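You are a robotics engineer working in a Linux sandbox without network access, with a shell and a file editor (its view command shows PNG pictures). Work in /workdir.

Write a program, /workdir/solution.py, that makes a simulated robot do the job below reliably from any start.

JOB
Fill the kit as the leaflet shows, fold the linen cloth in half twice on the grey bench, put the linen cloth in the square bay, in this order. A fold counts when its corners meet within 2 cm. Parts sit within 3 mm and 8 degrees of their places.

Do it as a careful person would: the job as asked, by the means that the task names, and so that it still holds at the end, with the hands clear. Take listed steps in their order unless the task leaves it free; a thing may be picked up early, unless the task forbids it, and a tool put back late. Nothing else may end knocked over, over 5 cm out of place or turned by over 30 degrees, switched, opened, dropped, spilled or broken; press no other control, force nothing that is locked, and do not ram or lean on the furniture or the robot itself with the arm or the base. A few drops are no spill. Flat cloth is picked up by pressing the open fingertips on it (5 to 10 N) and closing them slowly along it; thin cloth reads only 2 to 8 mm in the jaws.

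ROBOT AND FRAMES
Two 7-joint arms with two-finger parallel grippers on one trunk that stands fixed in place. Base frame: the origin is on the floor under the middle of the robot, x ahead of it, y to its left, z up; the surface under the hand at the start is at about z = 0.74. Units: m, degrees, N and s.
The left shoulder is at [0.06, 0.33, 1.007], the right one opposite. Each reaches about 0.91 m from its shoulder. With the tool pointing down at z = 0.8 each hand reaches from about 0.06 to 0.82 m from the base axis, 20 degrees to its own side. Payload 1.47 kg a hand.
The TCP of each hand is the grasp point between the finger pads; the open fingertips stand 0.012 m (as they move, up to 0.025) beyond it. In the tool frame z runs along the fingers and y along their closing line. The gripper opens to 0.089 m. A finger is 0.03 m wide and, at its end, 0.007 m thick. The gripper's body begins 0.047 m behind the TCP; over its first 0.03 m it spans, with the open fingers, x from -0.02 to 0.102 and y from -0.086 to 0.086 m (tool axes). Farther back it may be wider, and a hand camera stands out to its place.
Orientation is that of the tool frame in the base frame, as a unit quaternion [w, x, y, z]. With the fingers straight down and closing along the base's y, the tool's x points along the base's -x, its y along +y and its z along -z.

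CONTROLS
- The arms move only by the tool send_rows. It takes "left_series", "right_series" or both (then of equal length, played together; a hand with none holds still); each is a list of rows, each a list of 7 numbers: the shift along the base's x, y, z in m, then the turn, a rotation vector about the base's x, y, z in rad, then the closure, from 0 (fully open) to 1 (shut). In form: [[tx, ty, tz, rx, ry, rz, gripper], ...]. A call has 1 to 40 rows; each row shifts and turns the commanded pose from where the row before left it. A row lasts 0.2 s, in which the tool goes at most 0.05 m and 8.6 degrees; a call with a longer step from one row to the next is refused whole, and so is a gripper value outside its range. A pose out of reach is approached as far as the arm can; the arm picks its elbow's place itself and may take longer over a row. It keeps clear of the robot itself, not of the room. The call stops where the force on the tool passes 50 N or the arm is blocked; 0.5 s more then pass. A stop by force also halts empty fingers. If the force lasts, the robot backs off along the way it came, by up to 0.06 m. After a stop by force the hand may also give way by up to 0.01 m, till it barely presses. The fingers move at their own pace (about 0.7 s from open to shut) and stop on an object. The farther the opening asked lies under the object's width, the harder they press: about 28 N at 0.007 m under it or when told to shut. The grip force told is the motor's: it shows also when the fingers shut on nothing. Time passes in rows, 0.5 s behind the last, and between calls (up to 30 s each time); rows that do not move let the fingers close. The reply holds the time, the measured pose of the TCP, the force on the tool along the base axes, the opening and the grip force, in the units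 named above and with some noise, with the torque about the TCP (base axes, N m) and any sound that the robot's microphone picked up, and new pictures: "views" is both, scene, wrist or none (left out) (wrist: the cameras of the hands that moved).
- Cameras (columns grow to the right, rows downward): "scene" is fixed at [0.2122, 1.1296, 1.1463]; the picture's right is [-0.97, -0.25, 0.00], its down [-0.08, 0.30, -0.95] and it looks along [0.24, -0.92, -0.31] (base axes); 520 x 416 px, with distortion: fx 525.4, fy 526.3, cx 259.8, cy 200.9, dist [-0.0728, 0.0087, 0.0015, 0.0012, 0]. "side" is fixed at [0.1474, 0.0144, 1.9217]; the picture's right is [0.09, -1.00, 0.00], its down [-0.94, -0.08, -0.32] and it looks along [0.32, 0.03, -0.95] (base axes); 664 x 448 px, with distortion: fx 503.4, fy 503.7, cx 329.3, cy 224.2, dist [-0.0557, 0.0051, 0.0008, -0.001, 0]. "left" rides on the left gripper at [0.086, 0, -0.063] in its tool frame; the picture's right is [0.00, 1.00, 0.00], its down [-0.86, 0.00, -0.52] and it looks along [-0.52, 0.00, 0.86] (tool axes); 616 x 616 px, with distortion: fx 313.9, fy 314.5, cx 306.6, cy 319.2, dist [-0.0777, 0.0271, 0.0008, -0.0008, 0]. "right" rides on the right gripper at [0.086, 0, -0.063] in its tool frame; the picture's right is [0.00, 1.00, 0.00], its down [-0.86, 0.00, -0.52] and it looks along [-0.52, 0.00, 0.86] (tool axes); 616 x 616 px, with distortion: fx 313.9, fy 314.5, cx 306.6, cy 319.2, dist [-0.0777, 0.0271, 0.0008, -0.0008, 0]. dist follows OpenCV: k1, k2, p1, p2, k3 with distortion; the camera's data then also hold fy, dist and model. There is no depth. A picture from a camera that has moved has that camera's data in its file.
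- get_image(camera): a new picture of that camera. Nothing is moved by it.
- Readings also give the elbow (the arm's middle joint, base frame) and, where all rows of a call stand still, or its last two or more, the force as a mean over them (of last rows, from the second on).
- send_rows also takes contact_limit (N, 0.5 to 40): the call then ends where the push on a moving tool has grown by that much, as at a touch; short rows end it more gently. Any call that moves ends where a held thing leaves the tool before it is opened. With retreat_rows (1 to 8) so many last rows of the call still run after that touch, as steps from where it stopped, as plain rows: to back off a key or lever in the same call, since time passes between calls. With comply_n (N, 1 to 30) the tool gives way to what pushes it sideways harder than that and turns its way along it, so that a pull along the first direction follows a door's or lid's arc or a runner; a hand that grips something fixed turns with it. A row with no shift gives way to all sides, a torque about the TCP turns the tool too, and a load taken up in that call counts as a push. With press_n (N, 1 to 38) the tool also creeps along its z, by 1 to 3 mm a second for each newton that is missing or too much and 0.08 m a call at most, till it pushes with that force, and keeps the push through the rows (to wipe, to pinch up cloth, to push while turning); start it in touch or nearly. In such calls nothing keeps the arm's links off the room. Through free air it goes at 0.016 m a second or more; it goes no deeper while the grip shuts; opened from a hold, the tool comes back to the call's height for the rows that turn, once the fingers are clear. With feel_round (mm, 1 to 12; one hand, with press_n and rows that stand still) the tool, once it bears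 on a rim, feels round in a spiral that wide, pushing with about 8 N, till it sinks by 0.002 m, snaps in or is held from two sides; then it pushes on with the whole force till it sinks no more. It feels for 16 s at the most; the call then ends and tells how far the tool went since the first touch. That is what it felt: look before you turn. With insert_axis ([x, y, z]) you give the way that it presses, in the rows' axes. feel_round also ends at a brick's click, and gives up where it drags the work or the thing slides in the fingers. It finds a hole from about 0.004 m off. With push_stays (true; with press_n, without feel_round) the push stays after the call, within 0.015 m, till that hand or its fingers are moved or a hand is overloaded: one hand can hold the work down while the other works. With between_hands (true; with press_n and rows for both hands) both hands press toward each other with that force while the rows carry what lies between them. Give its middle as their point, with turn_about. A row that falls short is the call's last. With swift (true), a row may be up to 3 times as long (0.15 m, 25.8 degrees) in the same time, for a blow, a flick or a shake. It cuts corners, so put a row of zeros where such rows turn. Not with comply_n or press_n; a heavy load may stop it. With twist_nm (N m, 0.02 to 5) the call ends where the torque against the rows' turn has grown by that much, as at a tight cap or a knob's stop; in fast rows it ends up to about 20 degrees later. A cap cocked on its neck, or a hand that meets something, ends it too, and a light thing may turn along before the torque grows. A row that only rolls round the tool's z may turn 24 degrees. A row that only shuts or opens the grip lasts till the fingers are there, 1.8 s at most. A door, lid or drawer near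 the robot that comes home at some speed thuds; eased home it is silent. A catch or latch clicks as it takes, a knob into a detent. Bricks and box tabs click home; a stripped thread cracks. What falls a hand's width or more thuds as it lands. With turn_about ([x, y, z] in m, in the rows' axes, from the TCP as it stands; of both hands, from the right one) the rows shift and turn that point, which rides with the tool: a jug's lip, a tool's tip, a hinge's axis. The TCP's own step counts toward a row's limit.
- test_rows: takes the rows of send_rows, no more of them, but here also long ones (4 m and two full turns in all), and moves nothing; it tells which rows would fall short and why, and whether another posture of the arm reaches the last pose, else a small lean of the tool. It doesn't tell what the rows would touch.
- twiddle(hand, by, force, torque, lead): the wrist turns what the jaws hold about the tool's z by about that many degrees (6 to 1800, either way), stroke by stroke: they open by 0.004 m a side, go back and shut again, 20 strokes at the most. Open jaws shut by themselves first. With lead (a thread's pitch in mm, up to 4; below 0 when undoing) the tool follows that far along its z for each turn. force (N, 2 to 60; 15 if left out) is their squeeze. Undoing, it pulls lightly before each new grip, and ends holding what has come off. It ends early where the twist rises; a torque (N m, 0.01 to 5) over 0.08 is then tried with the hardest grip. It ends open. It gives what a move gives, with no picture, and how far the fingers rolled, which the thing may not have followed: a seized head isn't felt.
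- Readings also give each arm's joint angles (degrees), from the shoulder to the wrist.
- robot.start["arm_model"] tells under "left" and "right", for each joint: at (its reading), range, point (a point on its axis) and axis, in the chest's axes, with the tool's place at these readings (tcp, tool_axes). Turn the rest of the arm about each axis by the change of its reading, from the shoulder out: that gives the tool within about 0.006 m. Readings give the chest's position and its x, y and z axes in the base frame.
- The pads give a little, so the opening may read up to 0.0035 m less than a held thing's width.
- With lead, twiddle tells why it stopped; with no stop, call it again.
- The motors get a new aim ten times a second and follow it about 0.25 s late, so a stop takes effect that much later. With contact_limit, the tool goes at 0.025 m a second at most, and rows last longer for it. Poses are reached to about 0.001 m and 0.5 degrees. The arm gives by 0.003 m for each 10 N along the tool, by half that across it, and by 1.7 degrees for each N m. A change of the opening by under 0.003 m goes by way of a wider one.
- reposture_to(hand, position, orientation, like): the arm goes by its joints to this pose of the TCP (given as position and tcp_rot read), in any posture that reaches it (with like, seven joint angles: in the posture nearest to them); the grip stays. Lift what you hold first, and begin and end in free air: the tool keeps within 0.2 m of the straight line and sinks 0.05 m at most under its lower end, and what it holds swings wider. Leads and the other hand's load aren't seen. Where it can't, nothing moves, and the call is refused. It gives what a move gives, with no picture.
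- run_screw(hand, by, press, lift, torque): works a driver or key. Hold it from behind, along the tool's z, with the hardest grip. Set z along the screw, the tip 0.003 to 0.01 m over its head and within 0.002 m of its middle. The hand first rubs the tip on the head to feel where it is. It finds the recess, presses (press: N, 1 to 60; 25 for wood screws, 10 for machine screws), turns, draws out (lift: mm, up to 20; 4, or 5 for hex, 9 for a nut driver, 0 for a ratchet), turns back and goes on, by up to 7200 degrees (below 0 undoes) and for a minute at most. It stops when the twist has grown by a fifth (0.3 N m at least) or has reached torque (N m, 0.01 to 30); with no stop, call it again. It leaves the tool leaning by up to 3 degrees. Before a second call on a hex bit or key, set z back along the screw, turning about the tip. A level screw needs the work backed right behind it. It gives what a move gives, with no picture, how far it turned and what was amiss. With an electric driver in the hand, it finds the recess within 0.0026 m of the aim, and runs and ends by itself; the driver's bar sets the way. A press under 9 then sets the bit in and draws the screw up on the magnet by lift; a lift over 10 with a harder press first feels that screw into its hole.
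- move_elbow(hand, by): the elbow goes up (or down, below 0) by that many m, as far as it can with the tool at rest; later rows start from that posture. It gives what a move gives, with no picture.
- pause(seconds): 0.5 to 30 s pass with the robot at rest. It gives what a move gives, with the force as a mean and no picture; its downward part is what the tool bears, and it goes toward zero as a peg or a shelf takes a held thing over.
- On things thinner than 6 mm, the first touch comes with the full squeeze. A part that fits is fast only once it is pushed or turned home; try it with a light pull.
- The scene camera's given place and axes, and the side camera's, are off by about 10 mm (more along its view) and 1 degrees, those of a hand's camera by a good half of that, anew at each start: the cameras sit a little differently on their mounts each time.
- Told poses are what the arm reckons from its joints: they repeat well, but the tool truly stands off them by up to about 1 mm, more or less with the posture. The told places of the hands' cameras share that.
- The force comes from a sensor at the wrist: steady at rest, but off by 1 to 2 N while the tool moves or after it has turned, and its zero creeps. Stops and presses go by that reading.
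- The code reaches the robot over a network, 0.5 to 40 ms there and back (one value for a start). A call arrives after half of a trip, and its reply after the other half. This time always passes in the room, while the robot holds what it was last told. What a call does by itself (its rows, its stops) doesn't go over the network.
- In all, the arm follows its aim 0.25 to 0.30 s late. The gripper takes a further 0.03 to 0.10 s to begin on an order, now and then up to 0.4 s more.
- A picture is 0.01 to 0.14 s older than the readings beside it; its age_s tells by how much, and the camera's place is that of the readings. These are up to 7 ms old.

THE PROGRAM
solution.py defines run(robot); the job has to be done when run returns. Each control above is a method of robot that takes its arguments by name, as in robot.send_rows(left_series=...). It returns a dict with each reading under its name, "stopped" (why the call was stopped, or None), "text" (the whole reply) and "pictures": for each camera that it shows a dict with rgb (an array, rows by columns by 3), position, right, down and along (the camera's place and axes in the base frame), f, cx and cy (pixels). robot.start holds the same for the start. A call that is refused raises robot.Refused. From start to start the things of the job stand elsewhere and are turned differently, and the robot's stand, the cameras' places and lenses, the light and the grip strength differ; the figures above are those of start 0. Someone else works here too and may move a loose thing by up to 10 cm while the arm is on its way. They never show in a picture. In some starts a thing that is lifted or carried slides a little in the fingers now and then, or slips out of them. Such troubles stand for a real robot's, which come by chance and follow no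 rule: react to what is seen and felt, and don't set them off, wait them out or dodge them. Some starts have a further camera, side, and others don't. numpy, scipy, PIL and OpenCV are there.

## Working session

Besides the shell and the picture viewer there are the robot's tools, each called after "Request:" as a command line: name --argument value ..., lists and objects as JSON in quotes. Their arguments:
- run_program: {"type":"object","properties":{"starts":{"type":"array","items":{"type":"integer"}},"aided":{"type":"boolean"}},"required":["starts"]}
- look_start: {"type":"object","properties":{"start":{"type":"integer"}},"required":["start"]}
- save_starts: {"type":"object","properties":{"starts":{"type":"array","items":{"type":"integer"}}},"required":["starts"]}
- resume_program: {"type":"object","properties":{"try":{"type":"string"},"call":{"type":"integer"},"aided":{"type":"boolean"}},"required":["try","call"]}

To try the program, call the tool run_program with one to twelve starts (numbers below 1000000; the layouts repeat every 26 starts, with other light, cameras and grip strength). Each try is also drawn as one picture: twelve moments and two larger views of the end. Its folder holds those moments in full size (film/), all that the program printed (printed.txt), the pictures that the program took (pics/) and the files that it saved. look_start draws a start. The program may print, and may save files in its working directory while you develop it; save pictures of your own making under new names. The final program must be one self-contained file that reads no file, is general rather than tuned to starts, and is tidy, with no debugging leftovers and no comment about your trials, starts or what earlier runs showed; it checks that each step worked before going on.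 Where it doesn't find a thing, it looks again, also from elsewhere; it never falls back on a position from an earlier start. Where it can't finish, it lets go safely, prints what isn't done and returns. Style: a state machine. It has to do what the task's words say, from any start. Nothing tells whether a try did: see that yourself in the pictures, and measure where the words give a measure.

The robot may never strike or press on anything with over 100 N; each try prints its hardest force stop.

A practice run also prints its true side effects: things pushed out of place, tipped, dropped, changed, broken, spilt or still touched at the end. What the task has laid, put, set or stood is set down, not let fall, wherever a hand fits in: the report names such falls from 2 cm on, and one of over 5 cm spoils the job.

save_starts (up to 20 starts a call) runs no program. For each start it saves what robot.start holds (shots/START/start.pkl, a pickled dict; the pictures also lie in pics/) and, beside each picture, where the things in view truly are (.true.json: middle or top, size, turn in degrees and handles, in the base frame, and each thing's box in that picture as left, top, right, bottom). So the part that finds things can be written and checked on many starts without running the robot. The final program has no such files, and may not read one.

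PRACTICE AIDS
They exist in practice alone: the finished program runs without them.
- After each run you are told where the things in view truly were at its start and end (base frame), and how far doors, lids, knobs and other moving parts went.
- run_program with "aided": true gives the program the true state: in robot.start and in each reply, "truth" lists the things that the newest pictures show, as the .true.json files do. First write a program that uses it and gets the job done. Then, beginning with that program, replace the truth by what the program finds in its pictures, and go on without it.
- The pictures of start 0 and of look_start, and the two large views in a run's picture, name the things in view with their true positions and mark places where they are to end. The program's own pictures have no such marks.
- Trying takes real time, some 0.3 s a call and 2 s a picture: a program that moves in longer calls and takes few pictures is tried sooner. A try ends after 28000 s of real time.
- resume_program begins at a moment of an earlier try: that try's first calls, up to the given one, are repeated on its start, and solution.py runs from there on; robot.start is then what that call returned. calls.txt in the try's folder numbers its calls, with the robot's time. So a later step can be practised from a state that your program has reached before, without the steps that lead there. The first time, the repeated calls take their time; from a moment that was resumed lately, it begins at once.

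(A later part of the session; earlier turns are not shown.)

```bash
cd /workdir && cat src/h_cloth.py src/i_folder.py
```

```text
# --------------------------------------------------------------------------
# Seeing the cloth
# --------------------------------------------------------------------------

CLOTH_SIDE = 0.27
CELL = 0.001
MAP_ORIGIN = np.array([BENCH_FRONT + 0.002, BENCH_END + 0.01])
TAN_HUE = (0.19, -0.335)
BLUE_HUE = (-0.34, 0.30)


@dataclass
class Corner:
    """A corner of the cloth's outline, with the directions of its two edges."""
    tip: np.ndarray
    edges: np.ndarray  # the bluer one first
    blue: np.ndarray  # for each edge, how much of it is lined by a stripe
    score: float

    @property
    def inward(self):
        return unit(self.edges.sum(0))

    @property
    def striped(self):
        return self.blue[0] > 0.6 and self.blue[1] < 0.5


@dataclass
class Box:
    """The smallest rectangle around the cloth's outline."""
    middle: np.ndarray
    back: np.ndarray  # toward the edge that trailed when the cloth was laid
    depth: float
    width: float

    @property
    def across(self):
        return np.cross(self.back, UP)

    def at(self, back, across):
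        """The point at these shares of the way from the middle to the sides."""
        return self.middle + back * self.depth / 2 * self.back + across * self.width / 2 * self.across


def disc(radius):
    return cv2.getStructuringElement(cv2.MORPH_ELLIPSE, (2 * radius + 1,) * 2)


def bench_hue(hues):
    """The least tan of the frequent hues."""
    if len(hues) < 100:
        raise Trouble("the bench does not show")
    tries = hues[::len(hues) // 50]
    counts = np.sum(norm(hues - tries[:, None]) < 0.08, 1)
    frequent = tries[counts > 0.3 * counts.max()]
    best = frequent[np.argmin(frequent @ TAN_HUE)]
    return np.median(hues[norm(hues - best) < 0.15], 0)


class ClothMap:
    """The bench right of the kit from above: where it shows, where there is cloth, and where its stripes."""

    def __init__(self, kit, shown, cloth, blue):
        self.kit, self.shown, self.cloth, self.blue = kit, shown, cloth, blue
        mask = cv2.morphologyEx(np.uint8(cloth > 0.5), cv2.MORPH_OPEN, disc(1))
        contours = cv2.findContours(mask, cv2.RETR_EXTERNAL, cv2.CHAIN_APPROX_NONE)[0]
        contour = max(contours, key=cv2.contourArea, default=np.zeros((1, 1, 2), np.int32))
        self.mask = cv2.drawContours(np.zeros_like(mask), [contour], 0, 1, -1)
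        self.area = self.mask.sum() * CELL ** 2
        if self.area < 0.004:
            raise Trouble("the cloth does not show")
        self.outline = self.to_base(contour[:, 0])
        self.middle = self.to_base(np.argwhere(self.mask).mean(0)[::-1])

    @classmethod
    def of_view(cls, view, kit):
        ground = kit.to_base(level_grid(np.arange(MAP_ORIGIN[0], 0.40, CELL), np.arange(MAP_ORIGIN[1], -0.10, CELL), 0.0))
        ground[..., 2] = kit.surface(ground) + 0.001
        shown = (view.sample(view.clear, ground) > 0.99) & (kit.surface(ground, 0.003) <= BOARD_Z)
        hue = view.sample(view.tones, ground)[..., 1:]
        hue = hue - bench_hue(hue[shown & (ground[..., 2] < BOARD_Z)][::20])
        redder_than_tan = hue @ unit((-TAN_HUE[1], TAN_HUE[0]))
        tan = ramp(hue @ unit(TAN_HUE) / norm(TAN_HUE), 0.25, 0.75)
        tan *= ramp(redder_than_tan, np.where(kit.surface(ground, 0.012) > BENCH_Z, 0.16, 0.5), 0.08)
        blue = ramp(hue @ unit(BLUE_HUE) / norm(BLUE_HUE), 0.2, 0.6)
        return cls(kit, shown, cv2.morphologyEx(np.maximum(tan, blue), cv2.MORPH_CLOSE, disc(2)) * shown, blue * shown)

    @classmethod
    def agreed(cls, maps):
        """What several maps have in common."""
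        looks = np.sum([each.shown for each in maps], 0)
        cloth = np.min([np.where(each.shown, each.cloth, looks > 0) for each in maps], 0)
        return cls(maps[0].kit, looks > 0, cloth, np.sum([each.blue for each in maps], 0) / np.maximum(looks, 1))

    def to_base(self, pixels):
        places = MAP_ORIGIN + CELL * np.asarray(pixels, float)[..., ::-1]
        return self.kit.to_base(np.concatenate([places, np.full_like(places[..., :1], BENCH_Z)], -1))

    def at(self, image, points):
        return sample(np.float32(image), ((self.kit.from_base(points)[..., :2] - MAP_ORIGIN) / CELL)[..., ::-1])

    def box(self, toward):
        (x, y), size, angle = cv2.minAreaRect(np.float32(self.outline[:, :2]))
        quarters = round(wrap(bearing(toward) - angle) / 90.0)
        return Box(vec(x, y, BENCH_Z), heading(angle + 90.0 * quarters), size[quarters % 2], size[1 - quarters % 2])

    def gap(self, point):
        return norm(self.outline - point).min()

    @cached_property
    def corners(self):
        """The corners of the outline that are about right-angled, the most clear-cut first."""
        path = ndimage.gaussian_filter1d(self.outline, 1.0, 0, mode="wrap")
        lengths = np.cumsum(norm(path - np.roll(path, 1, 0)))
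        reach, found = np.arange(0.004, 0.0221, 0.001), []
        for here in np.arange(0.0, lengths[-1], 0.0015):
            arms = np.stack([np.interp(here + np.outer((-1, 1), reach), lengths, axis, period=lengths[-1])
                             for axis in path.T], -1)
            middles, edges = arms.mean(1), unit(np.einsum("ijk,j->ik", arms, reach - reach.mean()))
            angle = angle_between(*edges)
            if not 45.0 < angle < 120.0:
                continue
            along = np.linalg.solve(np.column_stack([edges[0, :2], -edges[1, :2]]), (middles[1] - middles[0])[:2])
            tip = middles[0] + along[0] * edges[0]
            inward = unit(edges.sum(0))
            if self.at(self.mask, tip + 0.012 * inward) < 0.5 or self.at(self.shown, tip + 0.01 * circle(8)).min() < 0.5:
                continue
            crooked = np.sqrt(np.mean(norm(np.cross(arms - middles[:, None], edges[:, None])) ** 2))
            flaws = vec((angle - 85.0) / 30.0, crooked / 0.001, norm(self.outline - tip).min() / 0.004)
            sideways = unit(inward - (edges @ inward)[:, None] * edges)
            blue = self.at(self.blue, tip + edges[:, None] * (reach + 0.004)[:, None] + 0.0035 * sideways[:, None]).mean(1)
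            order = np.argsort(-blue)
            found.append(Corner(tip, edges[order], blue[order], float(np.exp(-0.5 * flaws @ flaws))))
        corners = []
        for corner in sorted(found, key=lambda corner: -corner.score):
            if all(norm(corner.tip - other.tip) > 0.015 for other in corners):
                corners.append(corner)
        return corners


class Cloth:
    """The cloth as several views show it."""

    def __init__(self, views, kit):
        self.views, self.maps = views, [ClothMap.of_view(view, kit) for view in views]
        self.map = ClothMap.agreed(self.maps)

    @cached_property
    def corners(self):
        """Corners that the views agree on, each at its height over the bench, the most clear-cut first."""
        heights, found = np.arange(0.0, 0.04, 0.001), []
        sightings = [(corner, view, corner.tip + np.outer(heights / (view.place[2] - BENCH_Z), view.place - corner.tip))
                     for view, each in zip(self.views, self.maps) for corner in each.corners]
        for corner, _, ray in sightings:
            support = np.array([other.score * np.exp(-0.5 * (norm(other_ray - ray) / 0.004) ** 2)
                                * (other.inward @ corner.inward > 0.7) for other, _, other_ray in sightings])
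            level = np.argmax(support.sum(0) - heights)
            weights = support[:, level] / support[:, level].sum()
            tip, blue = (weights @ np.array(values) for values in zip(*((s[2][level], s[0].blue) for s in sightings)))
            score = support[:, level].sum() / len(self.views) * np.exp(-heights[level] / 0.04)
            found.append((score + 0.1 * corner.score, Corner(tip, corner.edges, blue, score)))
        corners = []
        for _, corner in sorted(found, key=lambda entry: -entry[0]):
            if all(norm((corner.tip - other.tip)[:2]) > 0.02 for other in corners):
                corners.append(corner)
        return corners


# --------------------------------------------------------------------------
# Handling the cloth
# --------------------------------------------------------------------------

HOLD_OPENING = 0.001
HOVER = 0.08
FREE_Z = 0.9
TRUNK_FRONT = 0.2
ATTITUDES = np.array(list(itertools.product((0, 180), range(-60, 61, 15), (0, 15, 30, 42, -15))))


def nip_offset(frame):
    """From the TCP to the lowest edge of the shut fingertips."""
    return frame @ vec(-0.015 * np.clip(frame[2, 0] / 0.17, -1.0, 1.0), 0.0, TIP_BEYOND_TCP)


@dataclass
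class Pinch:
    """Where a hand takes the cloth, and the way in which the ridge between its pads should run."""
    hand: Hand
    point: np.ndarray
    ridge: float
    opening: float
    flap: float  # length of the cloth that it takes up ahead of the nip
    slack: float = 0.0  # by how much the ridge may run askew
    force: float = 7.0


@dataclass
class Course:
    """A way to draw hanging cloth out flat: the nips' path, with the fingers' tilt toward the trailing cloth."""
    path: np.ndarray
    tilts: np.ndarray
    back: np.ndarray
    ridge: float
    cost: float


@dataclass(eq=False)
class Stance:
    """An attitude of the tool (its flip, how far it stands askew, its lean), and its waypoints at a row of places."""
    attitude: np.ndarray
    ways: list
    cost: float

    def way(self, index, lift=0.0, **options):
        return Way(self.ways[index].position + lift * UP, self.ways[index].frame, **options)


@dataclass
class Plan:
    """For each pinch, the hand's stance at it and along the course."""
    cost: float
    pinches: list = None
    course: Course = None
    takes: list = None
    carries: list = None


def trailing_path(length, run):
    """Distances short of the end, heights and tilts, by which cloth that hangs this long is laid and dragged taut."""
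    shares = np.array([1.0, 0.75, 0.5, 0.25, 0.1])
    return [(run + 0.02, length + 0.04, 40.0), *zip(run * shares, length * shares ** 0.8, 40.0 * shares)]


def combing_path(length, run):
    """Likewise for cloth that is lowered in front of the bench and drawn in over its edge."""
    return [(run, length + 0.06, 25.0), (run, 0.05, 25.0), (0.05, 0.025, 5.0)]


class Folder:
    """The steps by which the hands open, fold and carry the cloth."""

    def __init__(self, rig, scene):
        self.rig, self.scene, self.kit = rig, scene, scene.kit
        self.obstacles, self.last_seen = scene.obstacles(), self.kit.at(0.05, -0.39, BENCH_Z)
        self.back = heading(0.0)

    def has_room(self, stance, opening):
        gaps = np.array([self.scene.gaps(way.position, way.frame, opening, self.obstacles) for way in stance.ways])
        return np.all(gaps > (0.015, -0.003))

    def are_apart(self, stances, opening):
        """Whether hands that stand so keep clear of each other."""
        return all(self.scene.gaps(one.position, one.frame, opening, gripper_points(other.position, other.frame, opening))[0] > 0.015
                   for one, other in itertools.permutations([stance.ways[0] for stance in stances], 2))

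    def course(self, middle, yaw, side, depth, pinch, start, cost):
        """The course that ends with the cloth at its place, and with a last stroke over the pinched flap."""
        back = side * heading(yaw)
        path = np.array([*start, (0.015, 0.01, 0.0), (0.0, 0.003, 0.0), (-pinch.opening, 0.0, 0.0)])
        points = middle + (pinch.flap - depth / 2) * back + path[:, :2] @ np.array([back, UP])
        return Course(self.kit.to_base(points), path[:, 2], side * heading(yaw + self.kit.yaw), yaw + self.kit.yaw - 90.0, cost)

    def courses(self, depth, width, pinch, best_side=0):
        """Ways to lay cloth of this size on the bench.

        Seen from the left hand toward the right one, it comes to lie on the left side (1) or on the right (-1)."""
        length = depth - pinch.flap
        for yaw, farther, side in itertools.product((0, 12, 24, 36), (0.0, 0.05, 0.1), (1, -1)):
            half = abs(turn(UP, yaw)) @ vec(depth, width, 0.0) / 2
            middle = vec(BENCH_FRONT + 0.022 + half[0] + farther, BOARD_Y[0] - 0.025 - half[1], BENCH_Z)
            starts = [(trailing_path(length, length + trail), 0.5 + (0.15 - trail) / 0.04) for trail in (0.15, 0.11, 0.07)]
            if side < 0:
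                to_edge = (2 * half[0] + farther + 0.052) / heading(yaw)[0] - pinch.flap
                starts = [(combing_path(length, to_edge), 0.0), *starts[1:]]
            for start, cost in starts:
                cost += yaw / 24.0 + farther / 0.1 + 4.0 * (side == -best_side)
                course = self.course(middle, yaw, side, depth, pinch, start, cost)
                if course.path[:, 0].min() - abs(course.back[1]) * width / 2 > TRUNK_FRONT:
                    yield course

    def stances(self, pinch, points, ridge, tilts):
        """The stances in which a hand reaches all the points, tilted as given, with its ridge running this way."""
        hand = pinch.hand
        for attitude in ATTITUDES[abs(ATTITUDES[:, 1]) <= pinch.slack]:
            flip, askew, lean = attitude
            frames = tilts @ tool_frame(ridge + flip + askew, lean)
            ways = [Way(point - nip_offset(frame), frame) for point, frame in zip(points, frames)]
            margin = min(hand.reach_margin(way.position, way.frame) for way in ways)
            if margin > 0.008 and all(hand.can_take(way.position, way.frame) for way in ways):
                yield Stance(attitude, ways, (askew / 40.0) ** 2 + (lean / 40.0) ** 2 + ramp(margin, 0.03, 0.0))

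    def takes(self, pinches):
        """The best ways for the hands to stand at their pinches at one time, a few for each way to face."""
        options = [[stance for stance in self.stances(pinch, (pinch.point, pinch.point + HOVER * UP), pinch.ridge, [np.eye(3)] * 2)
                    if self.has_room(stance, pinch.opening)] for pinch in pinches]
        chosen, counts = [], Counter()
        for stances in sorted(itertools.product(*options), key=lambda stances: sum(stance.cost for stance in stances)):
            flips = tuple(stance.attitude[0] for stance in stances)
            if counts[flips] < 15 and self.are_apart(stances, pinches[0].opening):
                counts[flips] += 1
                chosen.append(stances)
        return chosen

    def plan(self, pinches, span, courses):
        """The best way to lay the cloth by pinches that are held this far apart."""
        def strain(take, carry):
            flipped, askew, lean = carry.attitude - take.attitude
            return np.inf if flipped else take.cost + carry.cost + (askew / 25.0) ** 2 + (lean / 20.0) ** 2

        @lru_cache(maxsize=None)
        def best_carry(hand, take, carries):
            for carry in sorted(carries, key=lambda carry: strain(take, carry)):
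                rolls = [hand.roll(stance.ways[0].position, stance.ways[0].frame) for stance in (take, carry)]
                if strain(take, carry) < best.cost and abs(rolls[1] - rolls[0]) < 170.0 and has_room(carry):
                    return strain(take, carry), carry
            return np.inf, None

        opening, choices, best = pinches[0].opening, self.takes(pinches), Plan(np.inf)
        has_room = lru_cache(maxsize=None)(lambda stance: self.has_room(stance, opening))
        for course in sorted(courses, key=lambda course: course.cost):
            if not choices or course.cost + sum(take.cost for take in choices[0]) > best.cost:
                break
            tilts = np.array([turn(np.cross(course.back, UP), tilt) for tilt in course.tilts])
            options = [tuple(self.stances(pinch, course.path + (index - 0.5) * span * heading(course.ridge), course.ridge, tilts))
                       for index, pinch in enumerate(pinches)]
            for takes in choices:
                costs, carries = zip(*(best_carry(pinch.hand, *pair) for pinch, *pair in zip(pinches, takes, options)))
                if course.cost + sum(costs) < best.cost and self.are_apart(carries, opening):
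                    best = Plan(course.cost + sum(costs), pinches, course, takes, carries)
        return best

    def approach(self, pinch, stance):
        """Bring the open fingers over a pinch."""
        hand = pinch.hand
        hand.move(Way(vec(hand.position[:2], max(hand.position[2], FREE_Z)), closure=closure_for(pinch.opening)))
        hand.move(hand.within_reach(stance.way(0, FREE_Z - stance.ways[0].position[2]), 0.008), stance.way(0, HOVER))

    def take(self, pinch, stance):
        """Press the open fingertips on the cloth and close them slowly along it."""
        down = stance.way(0, 0.005, step=0.015)
        down.position += (TIP_BEYOND_TCP - tip_beyond(pinch.opening)) * down.frame[:, 2]
        pinch.hand.move(down)
        pinch.hand.move(Way(rows=4), Way(closure=closure_for(HOLD_OPENING), rows=int(pinch.opening / 0.0035)), Way(rows=3),
                        press_n=pinch.force, insert_axis=[0.0, 0.0, -1.0])

    def lay(self, plan):
        """Pinch the cloth, lift it, draw it out along the course, and stroke the pinched ridges down."""
        if plan.course is None:
            raise Trouble("the hands cannot get at the cloth")
        hands = [pinch.hand for pinch in plan.pinches]
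        for step, index in itertools.product((self.approach, self.take), reversed(range(len(hands)))):
            step(plan.pinches[index], plan.takes[index])
        self.rig.together({hand: [take.way(0, HOVER, step=0.015), carry.way(0, step=0.02), Way(rows=5)]
                           for hand, take, carry in zip(hands, plan.takes, plan.carries)})
        self.rig.together({hand: [replace(way, step=0.015) for way in carry.ways[1:-1]]
                           for hand, carry in zip(hands, plan.carries)})
        self.back, self.last_seen = plan.course.back, plan.course.path[-2] + 0.08 * plan.course.back
        self.rig.together({hand: [Way(closure=closure_for(plan.pinches[0].opening), rows=3), Way(rows=2),
                                  carry.way(-1, step=0.008), Way(rows=2), carry.way(-1, HOVER, step=0.02)]
                           for hand, carry in zip(hands, plan.carries)})
        if len(hands) == 2:
            self.withdraw_left()

    def withdraw_left(self):
        hand = self.rig.left
        hand.move(Way(hand.position + 0.04 * UP + 0.04 * heading(bearing(hand.shoulder - hand.position))))
        hand.travel(Way(vec(0.36, 0.2, LOOK_Z), tool_frame(-200.0)))

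    def look(self, distance=0.32):
        hand, views = self.rig.right, []
        yaws = (-110.0, -180.0, -250.0)
        hand.move(Way(vec(hand.position[:2], max(hand.position[2], FREE_Z)), closure=0.0))
        for yaw in yaws if hand.roll(hand.position, hand.frame) > 0 else yaws[::-1]:
            way = hand.within_reach(viewpoint(self.last_seen, distance, yaw, 15.0, 12.0))
            hand.move(way) if views else hand.travel(way)
            views.append(hand.look())
        cloth = Cloth(views, self.kit)
        self.last_seen = cloth.map.middle
        return cloth

    def plan_opening(self, first, second, edges):
        """The plan that lays the cloth out by two corners, whose given edges join them."""
        pinches = []
        for hand, corner, edge, sign in zip((self.rig.left, self.rig.right), (first, second), edges, (1, -1)):
            along, across = corner.edges[edge], corner.edges[1 - edge]
            point = corner.tip + 0.017 * along + 0.014 * across
            pinches.append(Pinch(hand, vec(point[:2], self.kit.surface(point)), bearing(sign * along), 0.035, 0.03, 45.0))
        return self.plan(pinches, 0.23, self.courses(CLOTH_SIDE, CLOTH_SIDE, pinches[0]))

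    def plan_first_fold(self, cloth):
        """The plan that lifts the open cloth by its middle line and lays it with the half that trailed on top."""
        box, points = cloth.map.box(self.back), []
        for end in (-1.0, 1.0):
            local = (cloth.map.outline - box.at(0.0, end)) @ np.array([box.back, end * box.across]).T
            back = np.percentile(local[(local[:, 0] > 0.05) & (abs(local[:, 1] + 0.03) < 0.015), 0], 50) - CLOTH_SIDE / 2
            across = np.median(local[(abs(local[:, 0] - back) < 0.02) & (local[:, 1] > -0.05), 1]) - 0.012
            points.append(box.at(0.0, end) + back * box.back + across * end * box.across)
        left, right = sorted(points, key=lambda point: norm(point - self.rig.left.shoulder))
        pinches = [Pinch(hand, point, bearing(right - left), 0.04, 0.02) for hand, point in ((self.rig.left, left), (self.rig.right, right))]
        side = int(np.sign(np.cross(right - left, box.back)[2]))
        return self.plan(pinches, norm(right - left), self.courses(CLOTH_SIDE / 2, CLOTH_SIDE, pinches[0], side))

    def plan_second_fold(self, cloth, opening=0.04, force=18.0):
        box = cloth.map.box(self.back)
        pinch = Pinch(self.rig.right, box.middle, bearing(box.back), opening, opening / 2, force=force)
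        courses = list(self.courses(CLOTH_SIDE / 2, CLOTH_SIDE / 2 + 0.1, pinch))
        return min((self.plan([replace(pinch, ridge=pinch.ridge + flip)], 0.0, courses) for flip in (0.0, 180.0)),
                   key=lambda plan: plan.cost)
```

```bash
cd /workdir && cat dev/devlib.py dev/arm.py dev/cl1.py dev/g0.py dev/h0.py dev/g6.py dev/i0.py dev/k2.py off.py
```

```text
# ---- development helpers ----
import pickle, time
np.set_printoptions(precision=4, suppress=True, linewidth=200)
TRUTH = {}
_note = Rig.note
def _note2(self, reply):
    for t in reply.get('truth') or []: TRUTH[t['name']] = t
    o = [l for l in reply['text'].split('\n') if not l.startswith(('left_', 'right_', 'chest', 't:', 'taken')) and 'joints allow' not in l and 'as much as was asked' not in l and 'stops so far' not in l and 'it sank and' not in l]
    if o: print('  !', reply.get('t'), o)
    return _note(self, reply)
Rig.note = _note2
LOG = []
_vinit = View.__init__
def _vinit2(self, picture, hand):
    _vinit(self, picture, hand)
    st = hand.rig.state
    if getattr(hand.rig, 'logging', True):
        pic = {k: v for k, v in picture.items() if k != 'rgb'}
        pic['png'] = cv2.imencode('.png', self.rgb)[1]
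        LOG.append(dict(pic=pic, side=hand.side, tag=TAG[0], err=hand.mount_error.copy(), truth={t['name']: t for t in st.get('truth') or []},
                        state={k: v for k, v in st.items() if k not in ('pictures', 'truth', 'text')}))
View.__init__ = _vinit2
TAG = ['']
def dump():
    pickle.dump(LOG, open('log.pkl', 'wb'))
def devrig(robot):
    rig = Rig(robot); rig.note(robot.start); return rig
def tr(name): return np.array(TRUTH[name]['centre'])
def own(tag=None, rig=None):
    c = TRUTH['linen cloth']
    if tag: print(tag, c['own_corners'], c['lies_open'], c['top_z'])
    return np.array(c['own_corners'])
def joints(h): print('  J', h.side, h.rig.state['t'], h.reading('joint angles'), 'elbow', h.reading('elbow'), 'err', np.round(h.measured()[0] - h.position, 4))
import builtins
_lines=[]
def print(*a,**k):
    import io; b=io.StringIO(); builtins.print(*a,file=b,**k); _lines.append(b.getvalue())
    open('dev.txt','w').write(''.join(_lines))

ARM_MODEL={'left': {'at': [-29.89, -16.84, -23.67, 116.17, -6.77, 79.41, 128.59], 'range': [[-175.0, 175.0], [-116.0, 118.0], [-175.0, 175.0], [-3.0, 181.0], [-175.0, 175.0], [-95.0, 178.0], [-175.0, 175.0]], 'point': [[0.06, 0.33, 0.0], [0.06, 0.33, 0.0], [-0.0136, 0.2877, 0.2804], [0.0158, 0.3289, 0.2944], [0.2275, 0.6088, 0.307], [0.2275, 0.6088, 0.307], [0.275, 0.6681, 0.21]], 'axis': [[0.0, 0.0, -1.0], [-0.4983, 0.867, 0.0], [0.2512, 0.1444, -0.9571], [-0.7895, 0.6026, -0.1163], [-0.6133, -0.7681, 0.184], [-0.7815, 0.6239, -0.0004], [-0.0002, 0.0004, 1.0]], 'slides': [False, False, False, False, False, False, False], 'tcp': [0.275, 0.6681, 0.0602], 'tool_axes': [[-1.0, 0.0002, -0.0002], [0.0002, 1.0, -0.0004], [0.0002, -0.0004, -1.0]]}, 'right': {'at': [27.88, 4.05, 8.96, 101.31, -0.65, 74.67, -142.99], 'range':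 [[-175.0, 175.0], [-116.0, 118.0], [-175.0, 175.0], [-3.0, 181.0], [-175.0, 175.0], [-95.0, 178.0], [-175.0, 175.0]], 'point': [[0.06, -0.33, 0.0], [0.06, -0.33, 0.0], [0.0783, -0.3203, 0.2923], [0.1202, -0.2889, 0.2886], [0.401, -0.0785, 0.2729], [0.401, -0.0785, 0.2729], [0.4617, -0.0328, 0.1759]], 'axis': [[0.0, 0.0, 1.0], [-0.4676, 0.8839, 0.0], [0.0625, 0.0331, 0.9975], [-0.5992, 0.8005, 0.011], [0.7704, 0.5803, -0.2641], [-0.6016, 0.7988, 0.0001], [0.0001, 0.0003, -1.0]], 'slides': [False, False, False, False, False, False, False], 'tcp': [0.4617, -0.0328, 0.0261], 'tool_axes': [[-1.0, 0.0004, -0.0001], [0.0003, 1.0, 0.0003], [0.0001, 0.0003, -1.0]]}}

def crig(robot):
    if 'arm_model' not in robot.start: robot.start['arm_model']=ARM_MODEL
    rig=devrig(robot); np.set_printoptions(precision=3); return rig
def tipway(p,frame,closure=None,**k): return Way(vec(p)-TIP_BEYOND_TCP*frame[:,2],frame,closure,**k)
def tip(h): return h.position+TIP_BEYOND_TCP*h.frame[:,2]
def above(p,frame,opening,h,z=BENCH_Z):
    """lowest corner of the fingertip over p"""
    low=0.015*frame[:,0]*(-np.sign(frame[2,0]) if abs(frame[2,0])>0.1 else 0)
    return Way(vec(p[:2],z+h)-low-tip_beyond(opening)*frame[:,2],frame,closure_for(opening))
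def squeeze(h,n=7,rows=10):
    h.move(Way(rows=3),Way(closure=1.0,rows=rows),press_n=n,insert_axis=[0,0,-1])
    print('  pinch',h.side,round(h.rig.state['t']),'tip',tip(h),'open',round(h.opening*1000,1),h.force)
def gaps(tag):
    C=own(); c=TRUTH['linen cloth']; print(tag,C.round(3).tolist(),c['lies_open'],c['top_z'],'gaps',[f'{i}{j}:{norm(C[i]-C[j])*1000:.0f}' for i in range(4) for j in range(i+1,4)]); return C
def toplook(rig,c,d=0.30,tag=''):
    TAG[0]=tag; w=viewpoint(vec(c[:2],BENCH_Z),d,-180,18); w.closure=0; rig.right.move(Way(vec(rig.right.position[:2],max(rig.right.position[2],0.85))),w); return rig.right.look()
def rcal(rig):
    hand=rig.right; TAG[0]='rcal'
    hand.travel(Way(vec(0.45,0.05,LOOK_Z),tool_frame(-150,15)))
    views=[hand.look()]
    score,kit,_=match_pockets(views[0],LEAFLET,(0.45,0.1),0.3); print('score',score,kit)
    for y,yaw in ((0.09,-50),(0.09,-130),(0.09,-210)):
        hand.move(hand.within_reach(viewpoint(kit.at(0.0,y,RIM_Z),0.25,yaw,25.0))); views.append(hand.look())
    kit,hand.mount_error=calibrate(views,kit.at(0.0,0.09,0.0)); hand.colour_cast=colour_cast(views,kit)
    print('kit',(kit.middle-tr('class kit')[:2])*1000,kit.yaw,hand.mount_error*1000,hand.colour_cast)
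    return kit
def short(tag):
    C=own(); c=TRUTH['linen cloth']; print(tag,c['lies_open'],c['top_z'],'z',(C[:,2]*1000-741).round().astype(int).tolist(),' '.join(f'{i}{j}:{norm(C[i]-C[j])*1000:.0f}' for i in range(4) for j in range(i+1,4))); return C
def _hanging(self,pinches):
    t=TAG[0]; TAG[0]='hang'
    for p in pinches: p.hand.look()
    C=short('  hang')
    for p in pinches: i=norm(C-p.nip).argmin(); print('   ',p.hand.side,i,((C[i]-p.nip)@p.hand.frame*1000).round(),p.hand.opening*1000,p.hand.reading('gripper_force'))
    TAG[0]=t
Folder.hanging=_hanging
_take=Folder.take
def _take2(self,p):
    _take(self,p); print('  take',p.hand.side,round(self.rig.state['t']),((p.nip-p.point)*1000).round(1),round(p.hand.opening*1000,1),p.hand.reading('gripper_force'),p.hand.force[2])
Folder.take=_take2
def flook(F,tag,**k):
    TAG[0]=tag; cl=F.look(**k); C=short(tag)
    f=lambda k:f"{'S' if k.striped else 'p'}{k.score:.2f}/{(k.tip[2]-BENCH_Z)*1000:.0f}/c{norm(C-k.tip).argmin()}:{norm(C-k.tip).min()*1000:.0f}"
    print('   area',round(cl.map.area/CLOTH_SIDE**2,3),[f(k) for k in cl.corners[:5]]); return cl
def setup(robot):
    rig=crig(robot); kit=rcal(rig); F=Folder(rig,Scene(rig,kit)); print('CAL',repr((kit.middle.round(5).tolist(),round(float(kit.yaw),3),rig.right.mount_error.round(5).tolist())))
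    return rig,F
def guarded(f):
    def run(robot):
        try: f(robot)
        except Trouble as e: print('TROUBLE',e)
        except Exception:
            import traceback; print(traceback.format_exc()[-900:])
        finally: dump()
    return run
def resumed(robot):
    rig=crig(robot); m,y,e=CAL; rig.right.mount_error=vec(e); F=Folder(rig,Scene(rig,Kit(vec(m),y))); F.last_seen=own().mean(0)*(1,1,0)+BENCH_Z*UP
    for h in (rig.left,rig.right):
        if h.opening<0.012: h.closure=closure_for(HOLD_OPENING)
    return rig,F
def peek(rig,tag):
    TAG[0]=tag; rig.right.look(); return short(tag)
def pplan(p,kit):
    d=lambda s:tuple(s.attitude.tolist()); c=p.course
    return 'none' if c is None else f"cost {p.cost:.1f} back {bearing(c.back):.0f} n{len(c.path)} end {kit.from_base(c.path[-2])[:2].round(2)} {[(d(a),d(b)) for a,b in zip(p.takes,p.carries)]}"
def _take3(self,p,st):
    _take(self,p,st); h=p.hand; print('  take',h.side,round(self.rig.state['t']),((h.position+nip_offset(h.frame)-p.point)*1000).round(1),round(h.opening*1000,1),h.reading('gripper_force'))
Folder.take=_take3
_lay=Folder.lay
def _lay2(self,p): print('  plan',pplan(p,self.kit)); _lay(self,p)
Folder.lay=_lay2
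def flook(F,tag,corners=False,**k):
    TAG[0]=tag; cl=F.look(**k); C=short(tag); b=cl.map.box(F.back)
    f=lambda k:f"{'S' if k.striped else 'p'}{k.score:.2f}/{(k.tip[2]-BENCH_Z)*1000:.0f}/c{norm(C-k.tip).argmin()}:{norm(C-k.tip).min()*1000:.0f}"
    print('   area',round(cl.map.area/CLOTH_SIDE**2,3),f'box {b.depth*1000:.0f}x{b.width*1000:.0f}',[round(cl.map.gap(b.at(i,j))*1000) for i in (1,-1) for j in (1,-1)],[f(k) for k in cl.corners[:4]] if corners else ''); return cl
def setup(robot):
    rig=crig(robot); kit=rcal(rig); F=Folder(rig,Scene(rig,kit)); print('CAL',repr((kit.middle.round(5).tolist(),round(float(kit.yaw),3),rig.right.mount_error.round(5).tolist())))
    return rig,F
def sideview(rig,p,tag,yaw=None,d=0.3):
    TAG[0]=tag; L=rig.left
    if not hasattr(rig,'sv'):
        w=L.within_reach(viewpoint(vec(p),d,yaw or -230,62)); L.travel(w); rig.sv=1
    L.look()
def truebox(F):
    C=own(); m=np.array(TRUTH['linen cloth']['centre']); F.back=unit((C.mean(0)-m)*(1,1,0)); F.last_seen=m*(1,1,0)+BENCH_Z*UP
@guarded
def run(robot):
    rig,F=setup(robot); cl=flook(F,'start',True)
    rig.left.travel(Way(vec(0.36, 0.2, LOOK_Z), tool_frame(-200.0)))
    a,b=sorted([k for k in cl.corners if k.striped][:2],key=lambda k:norm(k.tip-rig.left.shoulder))
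    F.lay(F.plan_opening(a,b,(0,0))); cl=flook(F,'laid',True)
    F.lay(F.plan_first_fold(cl)); cl=flook(F,'fold1',distance=0.27)
    F.lay(F.plan_second_fold(cl)); cl=flook(F,'fold2',distance=0.22)
def snap(R,tag='mid'):
    TAG[0]=tag; R.look(); C=short('  '+tag+f' {R.opening*1000:.1f}'); return C
def edge_take(R,point,out,opening,force=7,yawflip=None,rows=None):
    """point = middle between the pads; out = direction out of the cloth"""
    frs=[tool_frame(bearing(out)+s) for s in (90,-90)]
    fr=min(frs,key=lambda f:abs(R.roll(point,f))); pos=point-nip_offset(fr)
    R.move(Way(vec(R.position[:2],max(R.position[2],0.83))),Way(pos+0.06*UP,fr,closure_for(opening)),Way(pos+0.005*UP+(TIP_BEYOND_TCP-tip_beyond(opening))*fr[:,2],step=0.015))
    R.move(Way(rows=4),Way(closure=closure_for(HOLD_OPENING),rows=rows or int(opening/0.0035)),Way(rows=3),press_n=force,insert_axis=[0,0,-1])
    print('  take',round(R.opening*1000,1),R.reading('gripper_force'),'z',round((R.position+nip_offset(R.frame))[2]*1000-740,1))
    return fr
def nipway(p,fr,axis,tilt,**k):
    f=turn(axis,tilt)@fr; return Way(p-TIP_BEYOND_TCP*f[:,2],f,**k)
def mv(tag,C0,u):
    C=own(); print('   ',tag,'in',(((C-C0)@u)*1000*(-1,-1,1,1)).round(0),'top',TRUTH['linen cloth']['top_z'])
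def spied_lay(F,plan):
    rig=F.rig; R=rig.right; _t=rig.together; n=[0]
    def tg(w,**k):
        if n[0]==0: snap(R)
        r=_t(w,**k); n[0]+=1
        if n[0]<2: snap(R)
        return r
    rig.together=tg; F.lay(plan); rig.together=_t
def pleat(F,box,inset,op,lift,force=8):
    R=F.rig.right; p=box.at(-1,0)+inset*box.back
    fr=edge_take(R,p,box.across,op,force); snap(R)
    if lift: R.move(Way(R.position+lift*UP,step=0.01),Way(rows=2)); snap(R); R.move(Way(R.position-(lift-0.012)*UP*LOWER,step=0.01))
    R.move(Way(closure=closure_for(0.03),rows=3),Way(R.position+0.05*UP,step=0.02)); snap(R)
def along(tag,u,m):
    C=own(); print(f'   {tag:8s}',((C-m)@u*1000).round().astype(int).tolist(),'depth',((C-m)@np.cross(UP,u)*1000).round().astype(int).tolist(),'top',round(TRUTH['linen cloth']['top_z']*1000-740))
def fold2_pleat(F,cl,op1=0.05,lift=0.05,op2=0.05,z2=0.008,inset=0.012,shift=0.0):
    R=F.rig.right; box=cl.map.box(F.back); plan=F.plan_second_fold(cl,0.04); print('  plan',pplan(plan,F.kit)); st=plan.takes[0]; fr=st.ways[0].frame
    def S(tag): TAG[0]='mid'; R.look(); along(tag+f' {R.opening*1000:.1f}',box.across,box.middle)
    pos=lambda p,h,o=0.0: p+h*UP-nip_offset(fr)+(TIP_BEYOND_TCP-tip_beyond(o))*fr[:,2]*(o>0)
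    A=box.at(-1,0)+inset*box.back; M=box.middle+shift*box.back
    R.move(Way(vec(R.position[:2],max(R.position[2],0.83))),Way(pos(A,0.06),fr,closure_for(op1)),Way(pos(A,0.005,op1),step=0.015))
    along('flat',box.across,box.middle)
    R.move(Way(rows=4),Way(closure=closure_for(HOLD_OPENING),rows=int(op1/0.0035)),Way(rows=3),press_n=8,insert_axis=[0,0,-1]); S('edge')
    R.move(Way(pos(A,lift),step=0.01),Way(rows=2)); S('lift')
    R.move(Way(closure=closure_for(op2),rows=4),Way(pos(M,lift,op2),step=0.015),Way(pos(M,z2,op2),step=0.01)); S('over')
    R.move(Way(pos(M,z2),closure=closure_for(HOLD_OPENING),rows=10),Way(rows=4)); S('regrip')
    F.approach=F.take=lambda *a:None
    _t=F.rig.together; n=[0]
    def tg(w,**k):
        r=_t(w,**k); n[0]+=1
        if n[0]<2: snap(R)
        return r
    F.rig.together=tg; _lay(F,plan); F.rig.together=_t; del F.approach,F.take
    cl=flook(F,'fold2',distance=0.22); b=cl.map.box(F.back); along('final',b.back,b.at(-1,0)); return cl
def fold2_small(F,cl,op=0.02,lean=0,force=7,shift=0.0,asym=0.0,off=0.0,dwell=10,per=0.0035):
    """shift: toward the open edge; asym: travel of the hand toward -across while closing; off: end place toward -across"""
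    global ATTITUDES
    keep=ATTITUDES; ATTITUDES=np.array([(0,0,lean),(180,0,-lean)])
    R=F.rig.right; box=cl.map.box(F.back); plan=F.plan_second_fold(cl,op); ATTITUDES=keep
    print('  plan',op,lean,force,shift,asym,pplan(plan,F.kit)); st=plan.takes[0]; fr=st.ways[0].frame
    def S(tag): TAG[0]='mid'; R.look(); along(tag+f' {R.opening*1000:.1f}',box.across,box.middle)
    pos=lambda p,h,o=0.0: p+h*UP-nip_offset(fr)+(TIP_BEYOND_TCP-tip_beyond(o))*fr[:,2]*(o>0)
    M=box.middle+shift*box.back-off*box.across; A=M+asym*box.across
    R.move(Way(vec(R.position[:2],max(R.position[2],0.83))),Way(pos(A,0.06),fr,closure_for(op)),Way(pos(A,0.005,op),step=0.015))
    along('flat',box.across,box.middle)
    R.move(Way(rows=dwell),Way(R.position+M-A,closure=closure_for(HOLD_OPENING),rows=int(op/per)),Way(rows=3),press_n=force,insert_axis=[0,0,-1]); print("   z",round((R.position+nip_offset(fr))[2]*1000-740,1),R.force[2],R.reading("gripper_force")); S("pinch")
    F.approach=F.take=lambda *a:None
    _t=F.rig.together; n=[0]
    def tg(w,**k):
        r=_t(w,**k); n[0]+=1
        if n[0]<2: snap(R)
        return r
    F.rig.together=tg; _lay(F,plan); F.rig.together=_t; del F.approach,F.take
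    cl=flook(F,'fold2',distance=0.22); b=cl.map.box(F.back); along('final',b.back,b.at(-1,0)); return cl
def straddle(F,box,s,lean,outside,op=0.04,force=8,edge=1,lift=0.04):
    R=F.rig.right; out=edge*box.back
    C0=own()
    fr=min([tool_frame(bearing(-out),-lean),tool_frame(bearing(out),lean)],key=lambda f:abs(R.roll(box.middle,f)))
    P=box.at(edge,0)+s*box.across+outside*out
    low=fr@vec(0.015*np.sign(fr[:,0]@out),0,TIP_BEYOND_TCP)
    pos=lambda h,o=0.0: P+h*UP-low+(TIP_BEYOND_TCP-tip_beyond(o))*fr[:,2]*(o>0)
    R.move(Way(vec(R.position[:2],max(R.position[2],0.83))),Way(pos(0.06),fr,closure_for(op)),Way(pos(0.005,op),step=0.015))
    R.move(Way(rows=5),Way(closure=closure_for(HOLD_OPENING),rows=int(op/0.0035)),Way(rows=3),press_n=force,insert_axis=[0,0,-1])
    print('straddle',s,lean,outside,'open',round(R.opening*1000,1),'z',round((R.position+low)[2]*1000-740,1)); TAG[0]='mid'; R.look(); mv('pinch',C0,box.across)
    R.move(Way(pos(lift),step=0.01),Way(rows=2)); R.look(); mv('lift',C0,box.across)
    R.move(Way(pos(0.004),step=0.01)); R.move(Way(closure=closure_for(op+0.01),rows=10),Way(rows=2),press_n=5,insert_axis=[0,0,-1]); R.move(Way(pos(0.05))); R.look(); mv('after',C0,box.across)
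def plough(F,E,out,op=0.04,gap=0.006,tilt=4.0,force=8,lean=0.0):
    """E edge point; inner finger stays"""
    R=F.rig.right
    fr0=min([tool_frame(bearing(out)+s,lean*s/90) for s in (90,-90)],key=lambda f:abs(R.roll(E,f)))
    fr=turn(np.cross(UP,out),tilt)@fr0
    N=E+(gap-op)*out
    pos=lambda p,h,o=0.0: p+h*UP-nip_offset(fr)+(TIP_BEYOND_TCP-tip_beyond(o))*fr[:,2]*(o>0)
    A=N+op/2*out
    R.move(Way(vec(R.position[:2],max(R.position[2],0.83))),Way(pos(A,0.06),fr,closure_for(op)),Way(pos(A,0.006,op),step=0.015))
    R.move(Way(rows=5),Way(R.position+N-A,closure=closure_for(HOLD_OPENING),rows=int(op/0.0035)),Way(rows=3),press_n=force,insert_axis=[0,0,-1])
    print('plough open',round(R.opening*1000,1),'z',round((R.position+nip_offset(fr))[2]*1000-740,1)); TAG[0]='mid'; R.look()
    return N,fr
def slide(F,P,d,force=3,op=0.0):
    R=F.rig.right; fr=min([tool_frame(bearing(d)+s) for s in (90,-90)],key=lambda f:abs(R.roll(P,f))); pos=P-nip_offset(fr)
    R.move(Way(vec(R.position[:2],max(R.position[2],0.83))),Way(pos+0.05*UP,fr,closure_for(op+0.004)),Way(pos+0.010*UP,step=0.015))
    R.move(Way(rows=8),Way(R.position+d,step=0.004),Way(rows=2),press_n=force,insert_axis=[0,0,-1]); print('slide z',round((R.position+nip_offset(fr))[2]*1000-740,1))
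    R.move(Way(R.position+0.05*UP,step=0.015))
def final(F,tag='fold2'):
    cl=flook(F,tag,distance=0.22); b=cl.map.box(F.back); along('final',b.back,b.at(-1,0)); return cl

def truepl(p):
    t=TRUTH[p.name]; return np.array(t['centre']),t['tilt']
def grip_seen(grip,view):
    c,t=truepl(grip.part); tg=(c-view.tool_position)@view.tool_frame
    print('   inhand true-prior',(tg-grip.middle)*1000,t,'open',round(view.opening*1000,1)); LOG[-1]['grip']=(grip.part.name,grip.middle,grip.axis); return grip
_ps=pocket_shift
def pocket_shift(*a):
    s=_ps(*a); print('   shift',s*1000); return s
_cs=Filler.check_seat
def check_seat(self,part,views):
    r=_cs(self,part,views)
    if len(views)!=2:
        seat=self.seat(part); seen=refine(replace(seat,part=part.sunk),views,*((np.eye(3), np.eye(3)) if len(views) > 1 else (np.eye(3)[:2], [])))
        print('   seat',part.name[:4],r,round(seen.score,2),(seen.middle-seat.middle)*1000,round(seen.tilt),'true',(tr(part.name)-seat.middle)*1000,TRUTH[part.name]['tilt'])
    return r
Filler.check_seat=check_seat
def spy(job):
    for st in State:
        n=st.name.lower()
        if hasattr(job,n):
            def wrapf(f,n):
                def g():
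                    TAG[0]=n+' '+(job.part.name if job.part else '')
                    if n not in('next_part','put_part'): print(round(job.rig.state['t']),TAG[0])
                    r=f()
                    if n in('search_parts',): print('   ',' '.join(f'{k.name[:4]} {p.score:.2f}/{p.tilt:.0f}/{norm(p.middle-tr(k.name))*1000:.0f}' for k,p in job.filler.scene.placements.items() if k.name in TRUTH and k not in job.filler.seated))
                    if n=='inspect_part': p=job.filler.scene.placements[job.part]; print('   ',round(p.score,2),(p.middle-tr(job.part.name))*1000,round(p.tilt),TRUTH[job.part.name]['tilt'])
                    if n=='find_kit': print('   kit',(job.kit.middle-tr('class kit')[:2])*1000,job.kit.yaw,job.rig.left.mount_error*1000)
                    return r
                return g
            setattr(job,n,wrapf(getattr(job,n),n))
def run(robot):
    np.set_printoptions(precision=1)
    job=Job(robot); job.rig.note(robot.start); spy(job)
    try: job.run()
    except Exception:
        import traceback; print(traceback.format_exc())
    finally: dump()
# offline helpers: load library and logged views
import pickle,glob,cv2,numpy as np,types,sys
src=''.join(open(f).read() for f in sorted(glob.glob('/workdir/src/*.py')))
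open('/tmp/libcat.py','w').write(src)
sys.path.insert(0,'/tmp'); sys.dont_write_bytecode=True
from libcat import *
np.set_printoptions(precision=4,suppress=True,linewidth=200)
class FakeRig(Rig):
    def __init__(s,state):
        s.state=state; s.left,s.right=Hand(s,'left'),Hand(s,'right')
def views(path,tags=None,side=None):
    if not path.endswith('.pkl'): path=f'/workdir/runs/{path}/log.pkl'
    out=[]
    for l in pickle.load(open(path,'rb')):
        if tags and l['tag'] not in tags: continue
        if side and l['side']!=side: continue
        rig=FakeRig(l['state']); h=getattr(rig,l['side']); h.mount_error=l['err']
        pic=dict(l['pic']); pic['rgb']=cv2.imdecode(pic['png'],1)
        v=View(pic,h); v.truth=l['truth']; v.tag=l['tag']; v.rig=rig; out.append(v)
    return out
def save(name,ims,cols=3,w=None):
    ims=[np.ascontiguousarray(i) for i in ims]
    if w: ims=[cv2.resize(i,(w,int(i.shape[0]*w/i.shape[1])),interpolation=cv2.INTER_AREA if w<i.shape[1] else cv2.INTER_CUBIC) for i in ims]
    H=max(i.shape[0] for i in ims); W=max(i.shape[1] for i in ims)
    ims=[np.pad(i if i.ndim==3 else np.dstack([i]*3),((0,H-i.shape[0]),(0,W-i.shape[1]),(0,0))) for i in ims]
    while len(ims)%cols: ims.append(ims[0]*0)
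    cv2.imwrite(f'/workdir/v/{name}.png',np.vstack([np.hstack(ims[i:i+cols]) for i in range(0,len(ims),cols)])[:,:,::-1])
import os
def calibrated(run,tags=None):
    """left views of a survey run with calibration applied"""
    f=f'/workdir/runs/{run}/cal.pkl'
    V=views(run,side='left')
    if os.path.exists(f): mid,yaw,err=pickle.load(open(f,'rb')); kit=Kit(mid,yaw)
    else:
        W=[v for v in V if v.tag in('over','lkit')]; K=np.array(W[1].truth['class kit']['centre'])
        kit,err=calibrate(W,K+[0,0.09,0]); pickle.dump((kit.middle,kit.yaw,err),open(f,'wb'))
    T={}
    for v in V: v.calibrate(err); T.update(v.truth)
    cast=colour_cast([v for v in V if v.tag=='lkit'],kit)
    for v in V: v.hand.colour_cast=cast
    return [v for v in V if not tags or v.tag in tags],kit,T

def draw(v,pls,scale=1,im=None):
    if im is None: im=cv2.resize(v.rgb,None,fx=scale,fy=scale,interpolation=cv2.INTER_CUBIC)
    for p in pls:
        if p is None: continue
        pts,_,sh=outline(p.part.shape,p.middle,p.axis,v)
        for q in v.project(pts[sh]): cv2.circle(im,tuple(((q+0.5)*scale-0.5).round().astype(int)),1 if scale>1 else 0,(0,255,0),-1)
    return im

def logged(run):
    """views of a Job run with calibration and cast as the program had them, and the kit"""
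    V=views(run); K=None
    W=[v for v in V if v.tag.startswith('find_kit') and v.hand.side=='left']
    f=f'/workdir/runs/{run}/cal.pkl'
    if os.path.exists(f): mid,yaw,err=pickle.load(open(f,'rb')); kit=Kit(mid,yaw)
    else:
        kit,err=calibrate(W[-5:],np.array(W[-1].truth['class kit']['centre'])+[0,0.09,0]); pickle.dump((kit.middle,kit.yaw,err),open(f,'wb'))
    for v in W: v.calibrate(err)
    cast=colour_cast(W[-5:],kit); T={}
    for v in V:
        if v.hand.side=='left': v.hand.colour_cast=cast
        T.update(v.truth); v.all=dict(T)
    return V,kit
def P(n): return [q for q in LEAFLET if q.name.startswith(n)][0]
def closeup(v,pl,half=0.06,size=480,dots=True):
    c=v.project(pl.middle); r=half*v.focal[0]/((pl.middle-v.place)@v.axes[:,2]); k=size/(2*r)
    M=np.array([[k,0,size/2-k*c[0]],[0,k,size/2-k*c[1]]]); im=cv2.warpAffine(v.rgb,M,(size,size),flags=cv2.INTER_CUBIC)
    if dots:
        pts,out,sh=outline(pl.part.shape,pl.middle,pl.axis,v)
        f=edge_fit(pl.part,*(v.sample(v.tones,pts+w*out) for w in(-1.5,1.5)))
        for q,ff in zip(v.project(pts[sh]),f[sh]): cv2.circle(im,tuple((M@[*q,1]).round().astype(int)),2,(int(255*(1-ff)),int(255*ff),0),-1)
    return im

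def top(v,c,half=0.16,cell=0.001,z=0.741,marks=True):
    s=-np.arange(-half,half,cell); g=level_grid(c[0]+s,c[1]+s,z); im=v.sample(v.rgb,g).copy()
    if marks and 'linen cloth' in v.truth:
        for i,q in enumerate(v.truth['linen cloth']['own_corners']):
            r=v.on_level(v.project(np.array(q)),z); p=(int(round((c[1]+half-r[1])/cell)),int(round((c[0]+half-r[0])/cell)))
            cv2.circle(im,p,2,(255,0,0),-1); cv2.putText(im,str(i),(p[0]+5,p[1]),0,0.45,(255,255,0),1)
    return im

def kit_of(run):
    for v in views(run):
        if 'class kit' in v.truth: return Kit(np.array(v.truth['class kit']['centre'][:2]),0.0)
def drawmap(cl,v,half=0.16,cell=0.0008,text='',least=0.15):
    m=cl.map; c=m.middle; im=top(v,c,half,cell); f=lambda r:(int(round((c[1]+half-r[1])/cell)),int(round((c[0]+half-r[0])/cell)))
    for q in m.outline[::3]: cv2.circle(im,f(q),0,(0,255,0),-1)
    for k in cl.corners:
        if k.score>least:
            col=(0,255,255) if k.striped else (255,0,255)
            for e in k.edges: cv2.line(im,f(k.tip),f(k.tip+0.015*e),col,1)
            cv2.putText(im,f'{k.score*100:.0f}/{(k.tip[2]-BENCH_Z)*1000:.0f}',f(k.tip-0.014*k.inward+[-0.004,0.02,0]),0,0.45,col,1)
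    cv2.putText(im,text,(5,20),0,0.6,(255,255,0),2)
    return im
def pplan(p,kit):
    d=lambda s:tuple(s.attitude.tolist())
    c=p.course
    return 'none' if c is None else f"cost {p.cost:.1f} back {bearing(c.back):.0f} n{len(c.path)} c{c.cost:.1f} end {kit.from_base(c.path[-2])[:2].round(2)} {[(d(a),d(b)) for a,b in zip(p.takes,p.carries)]}"
```

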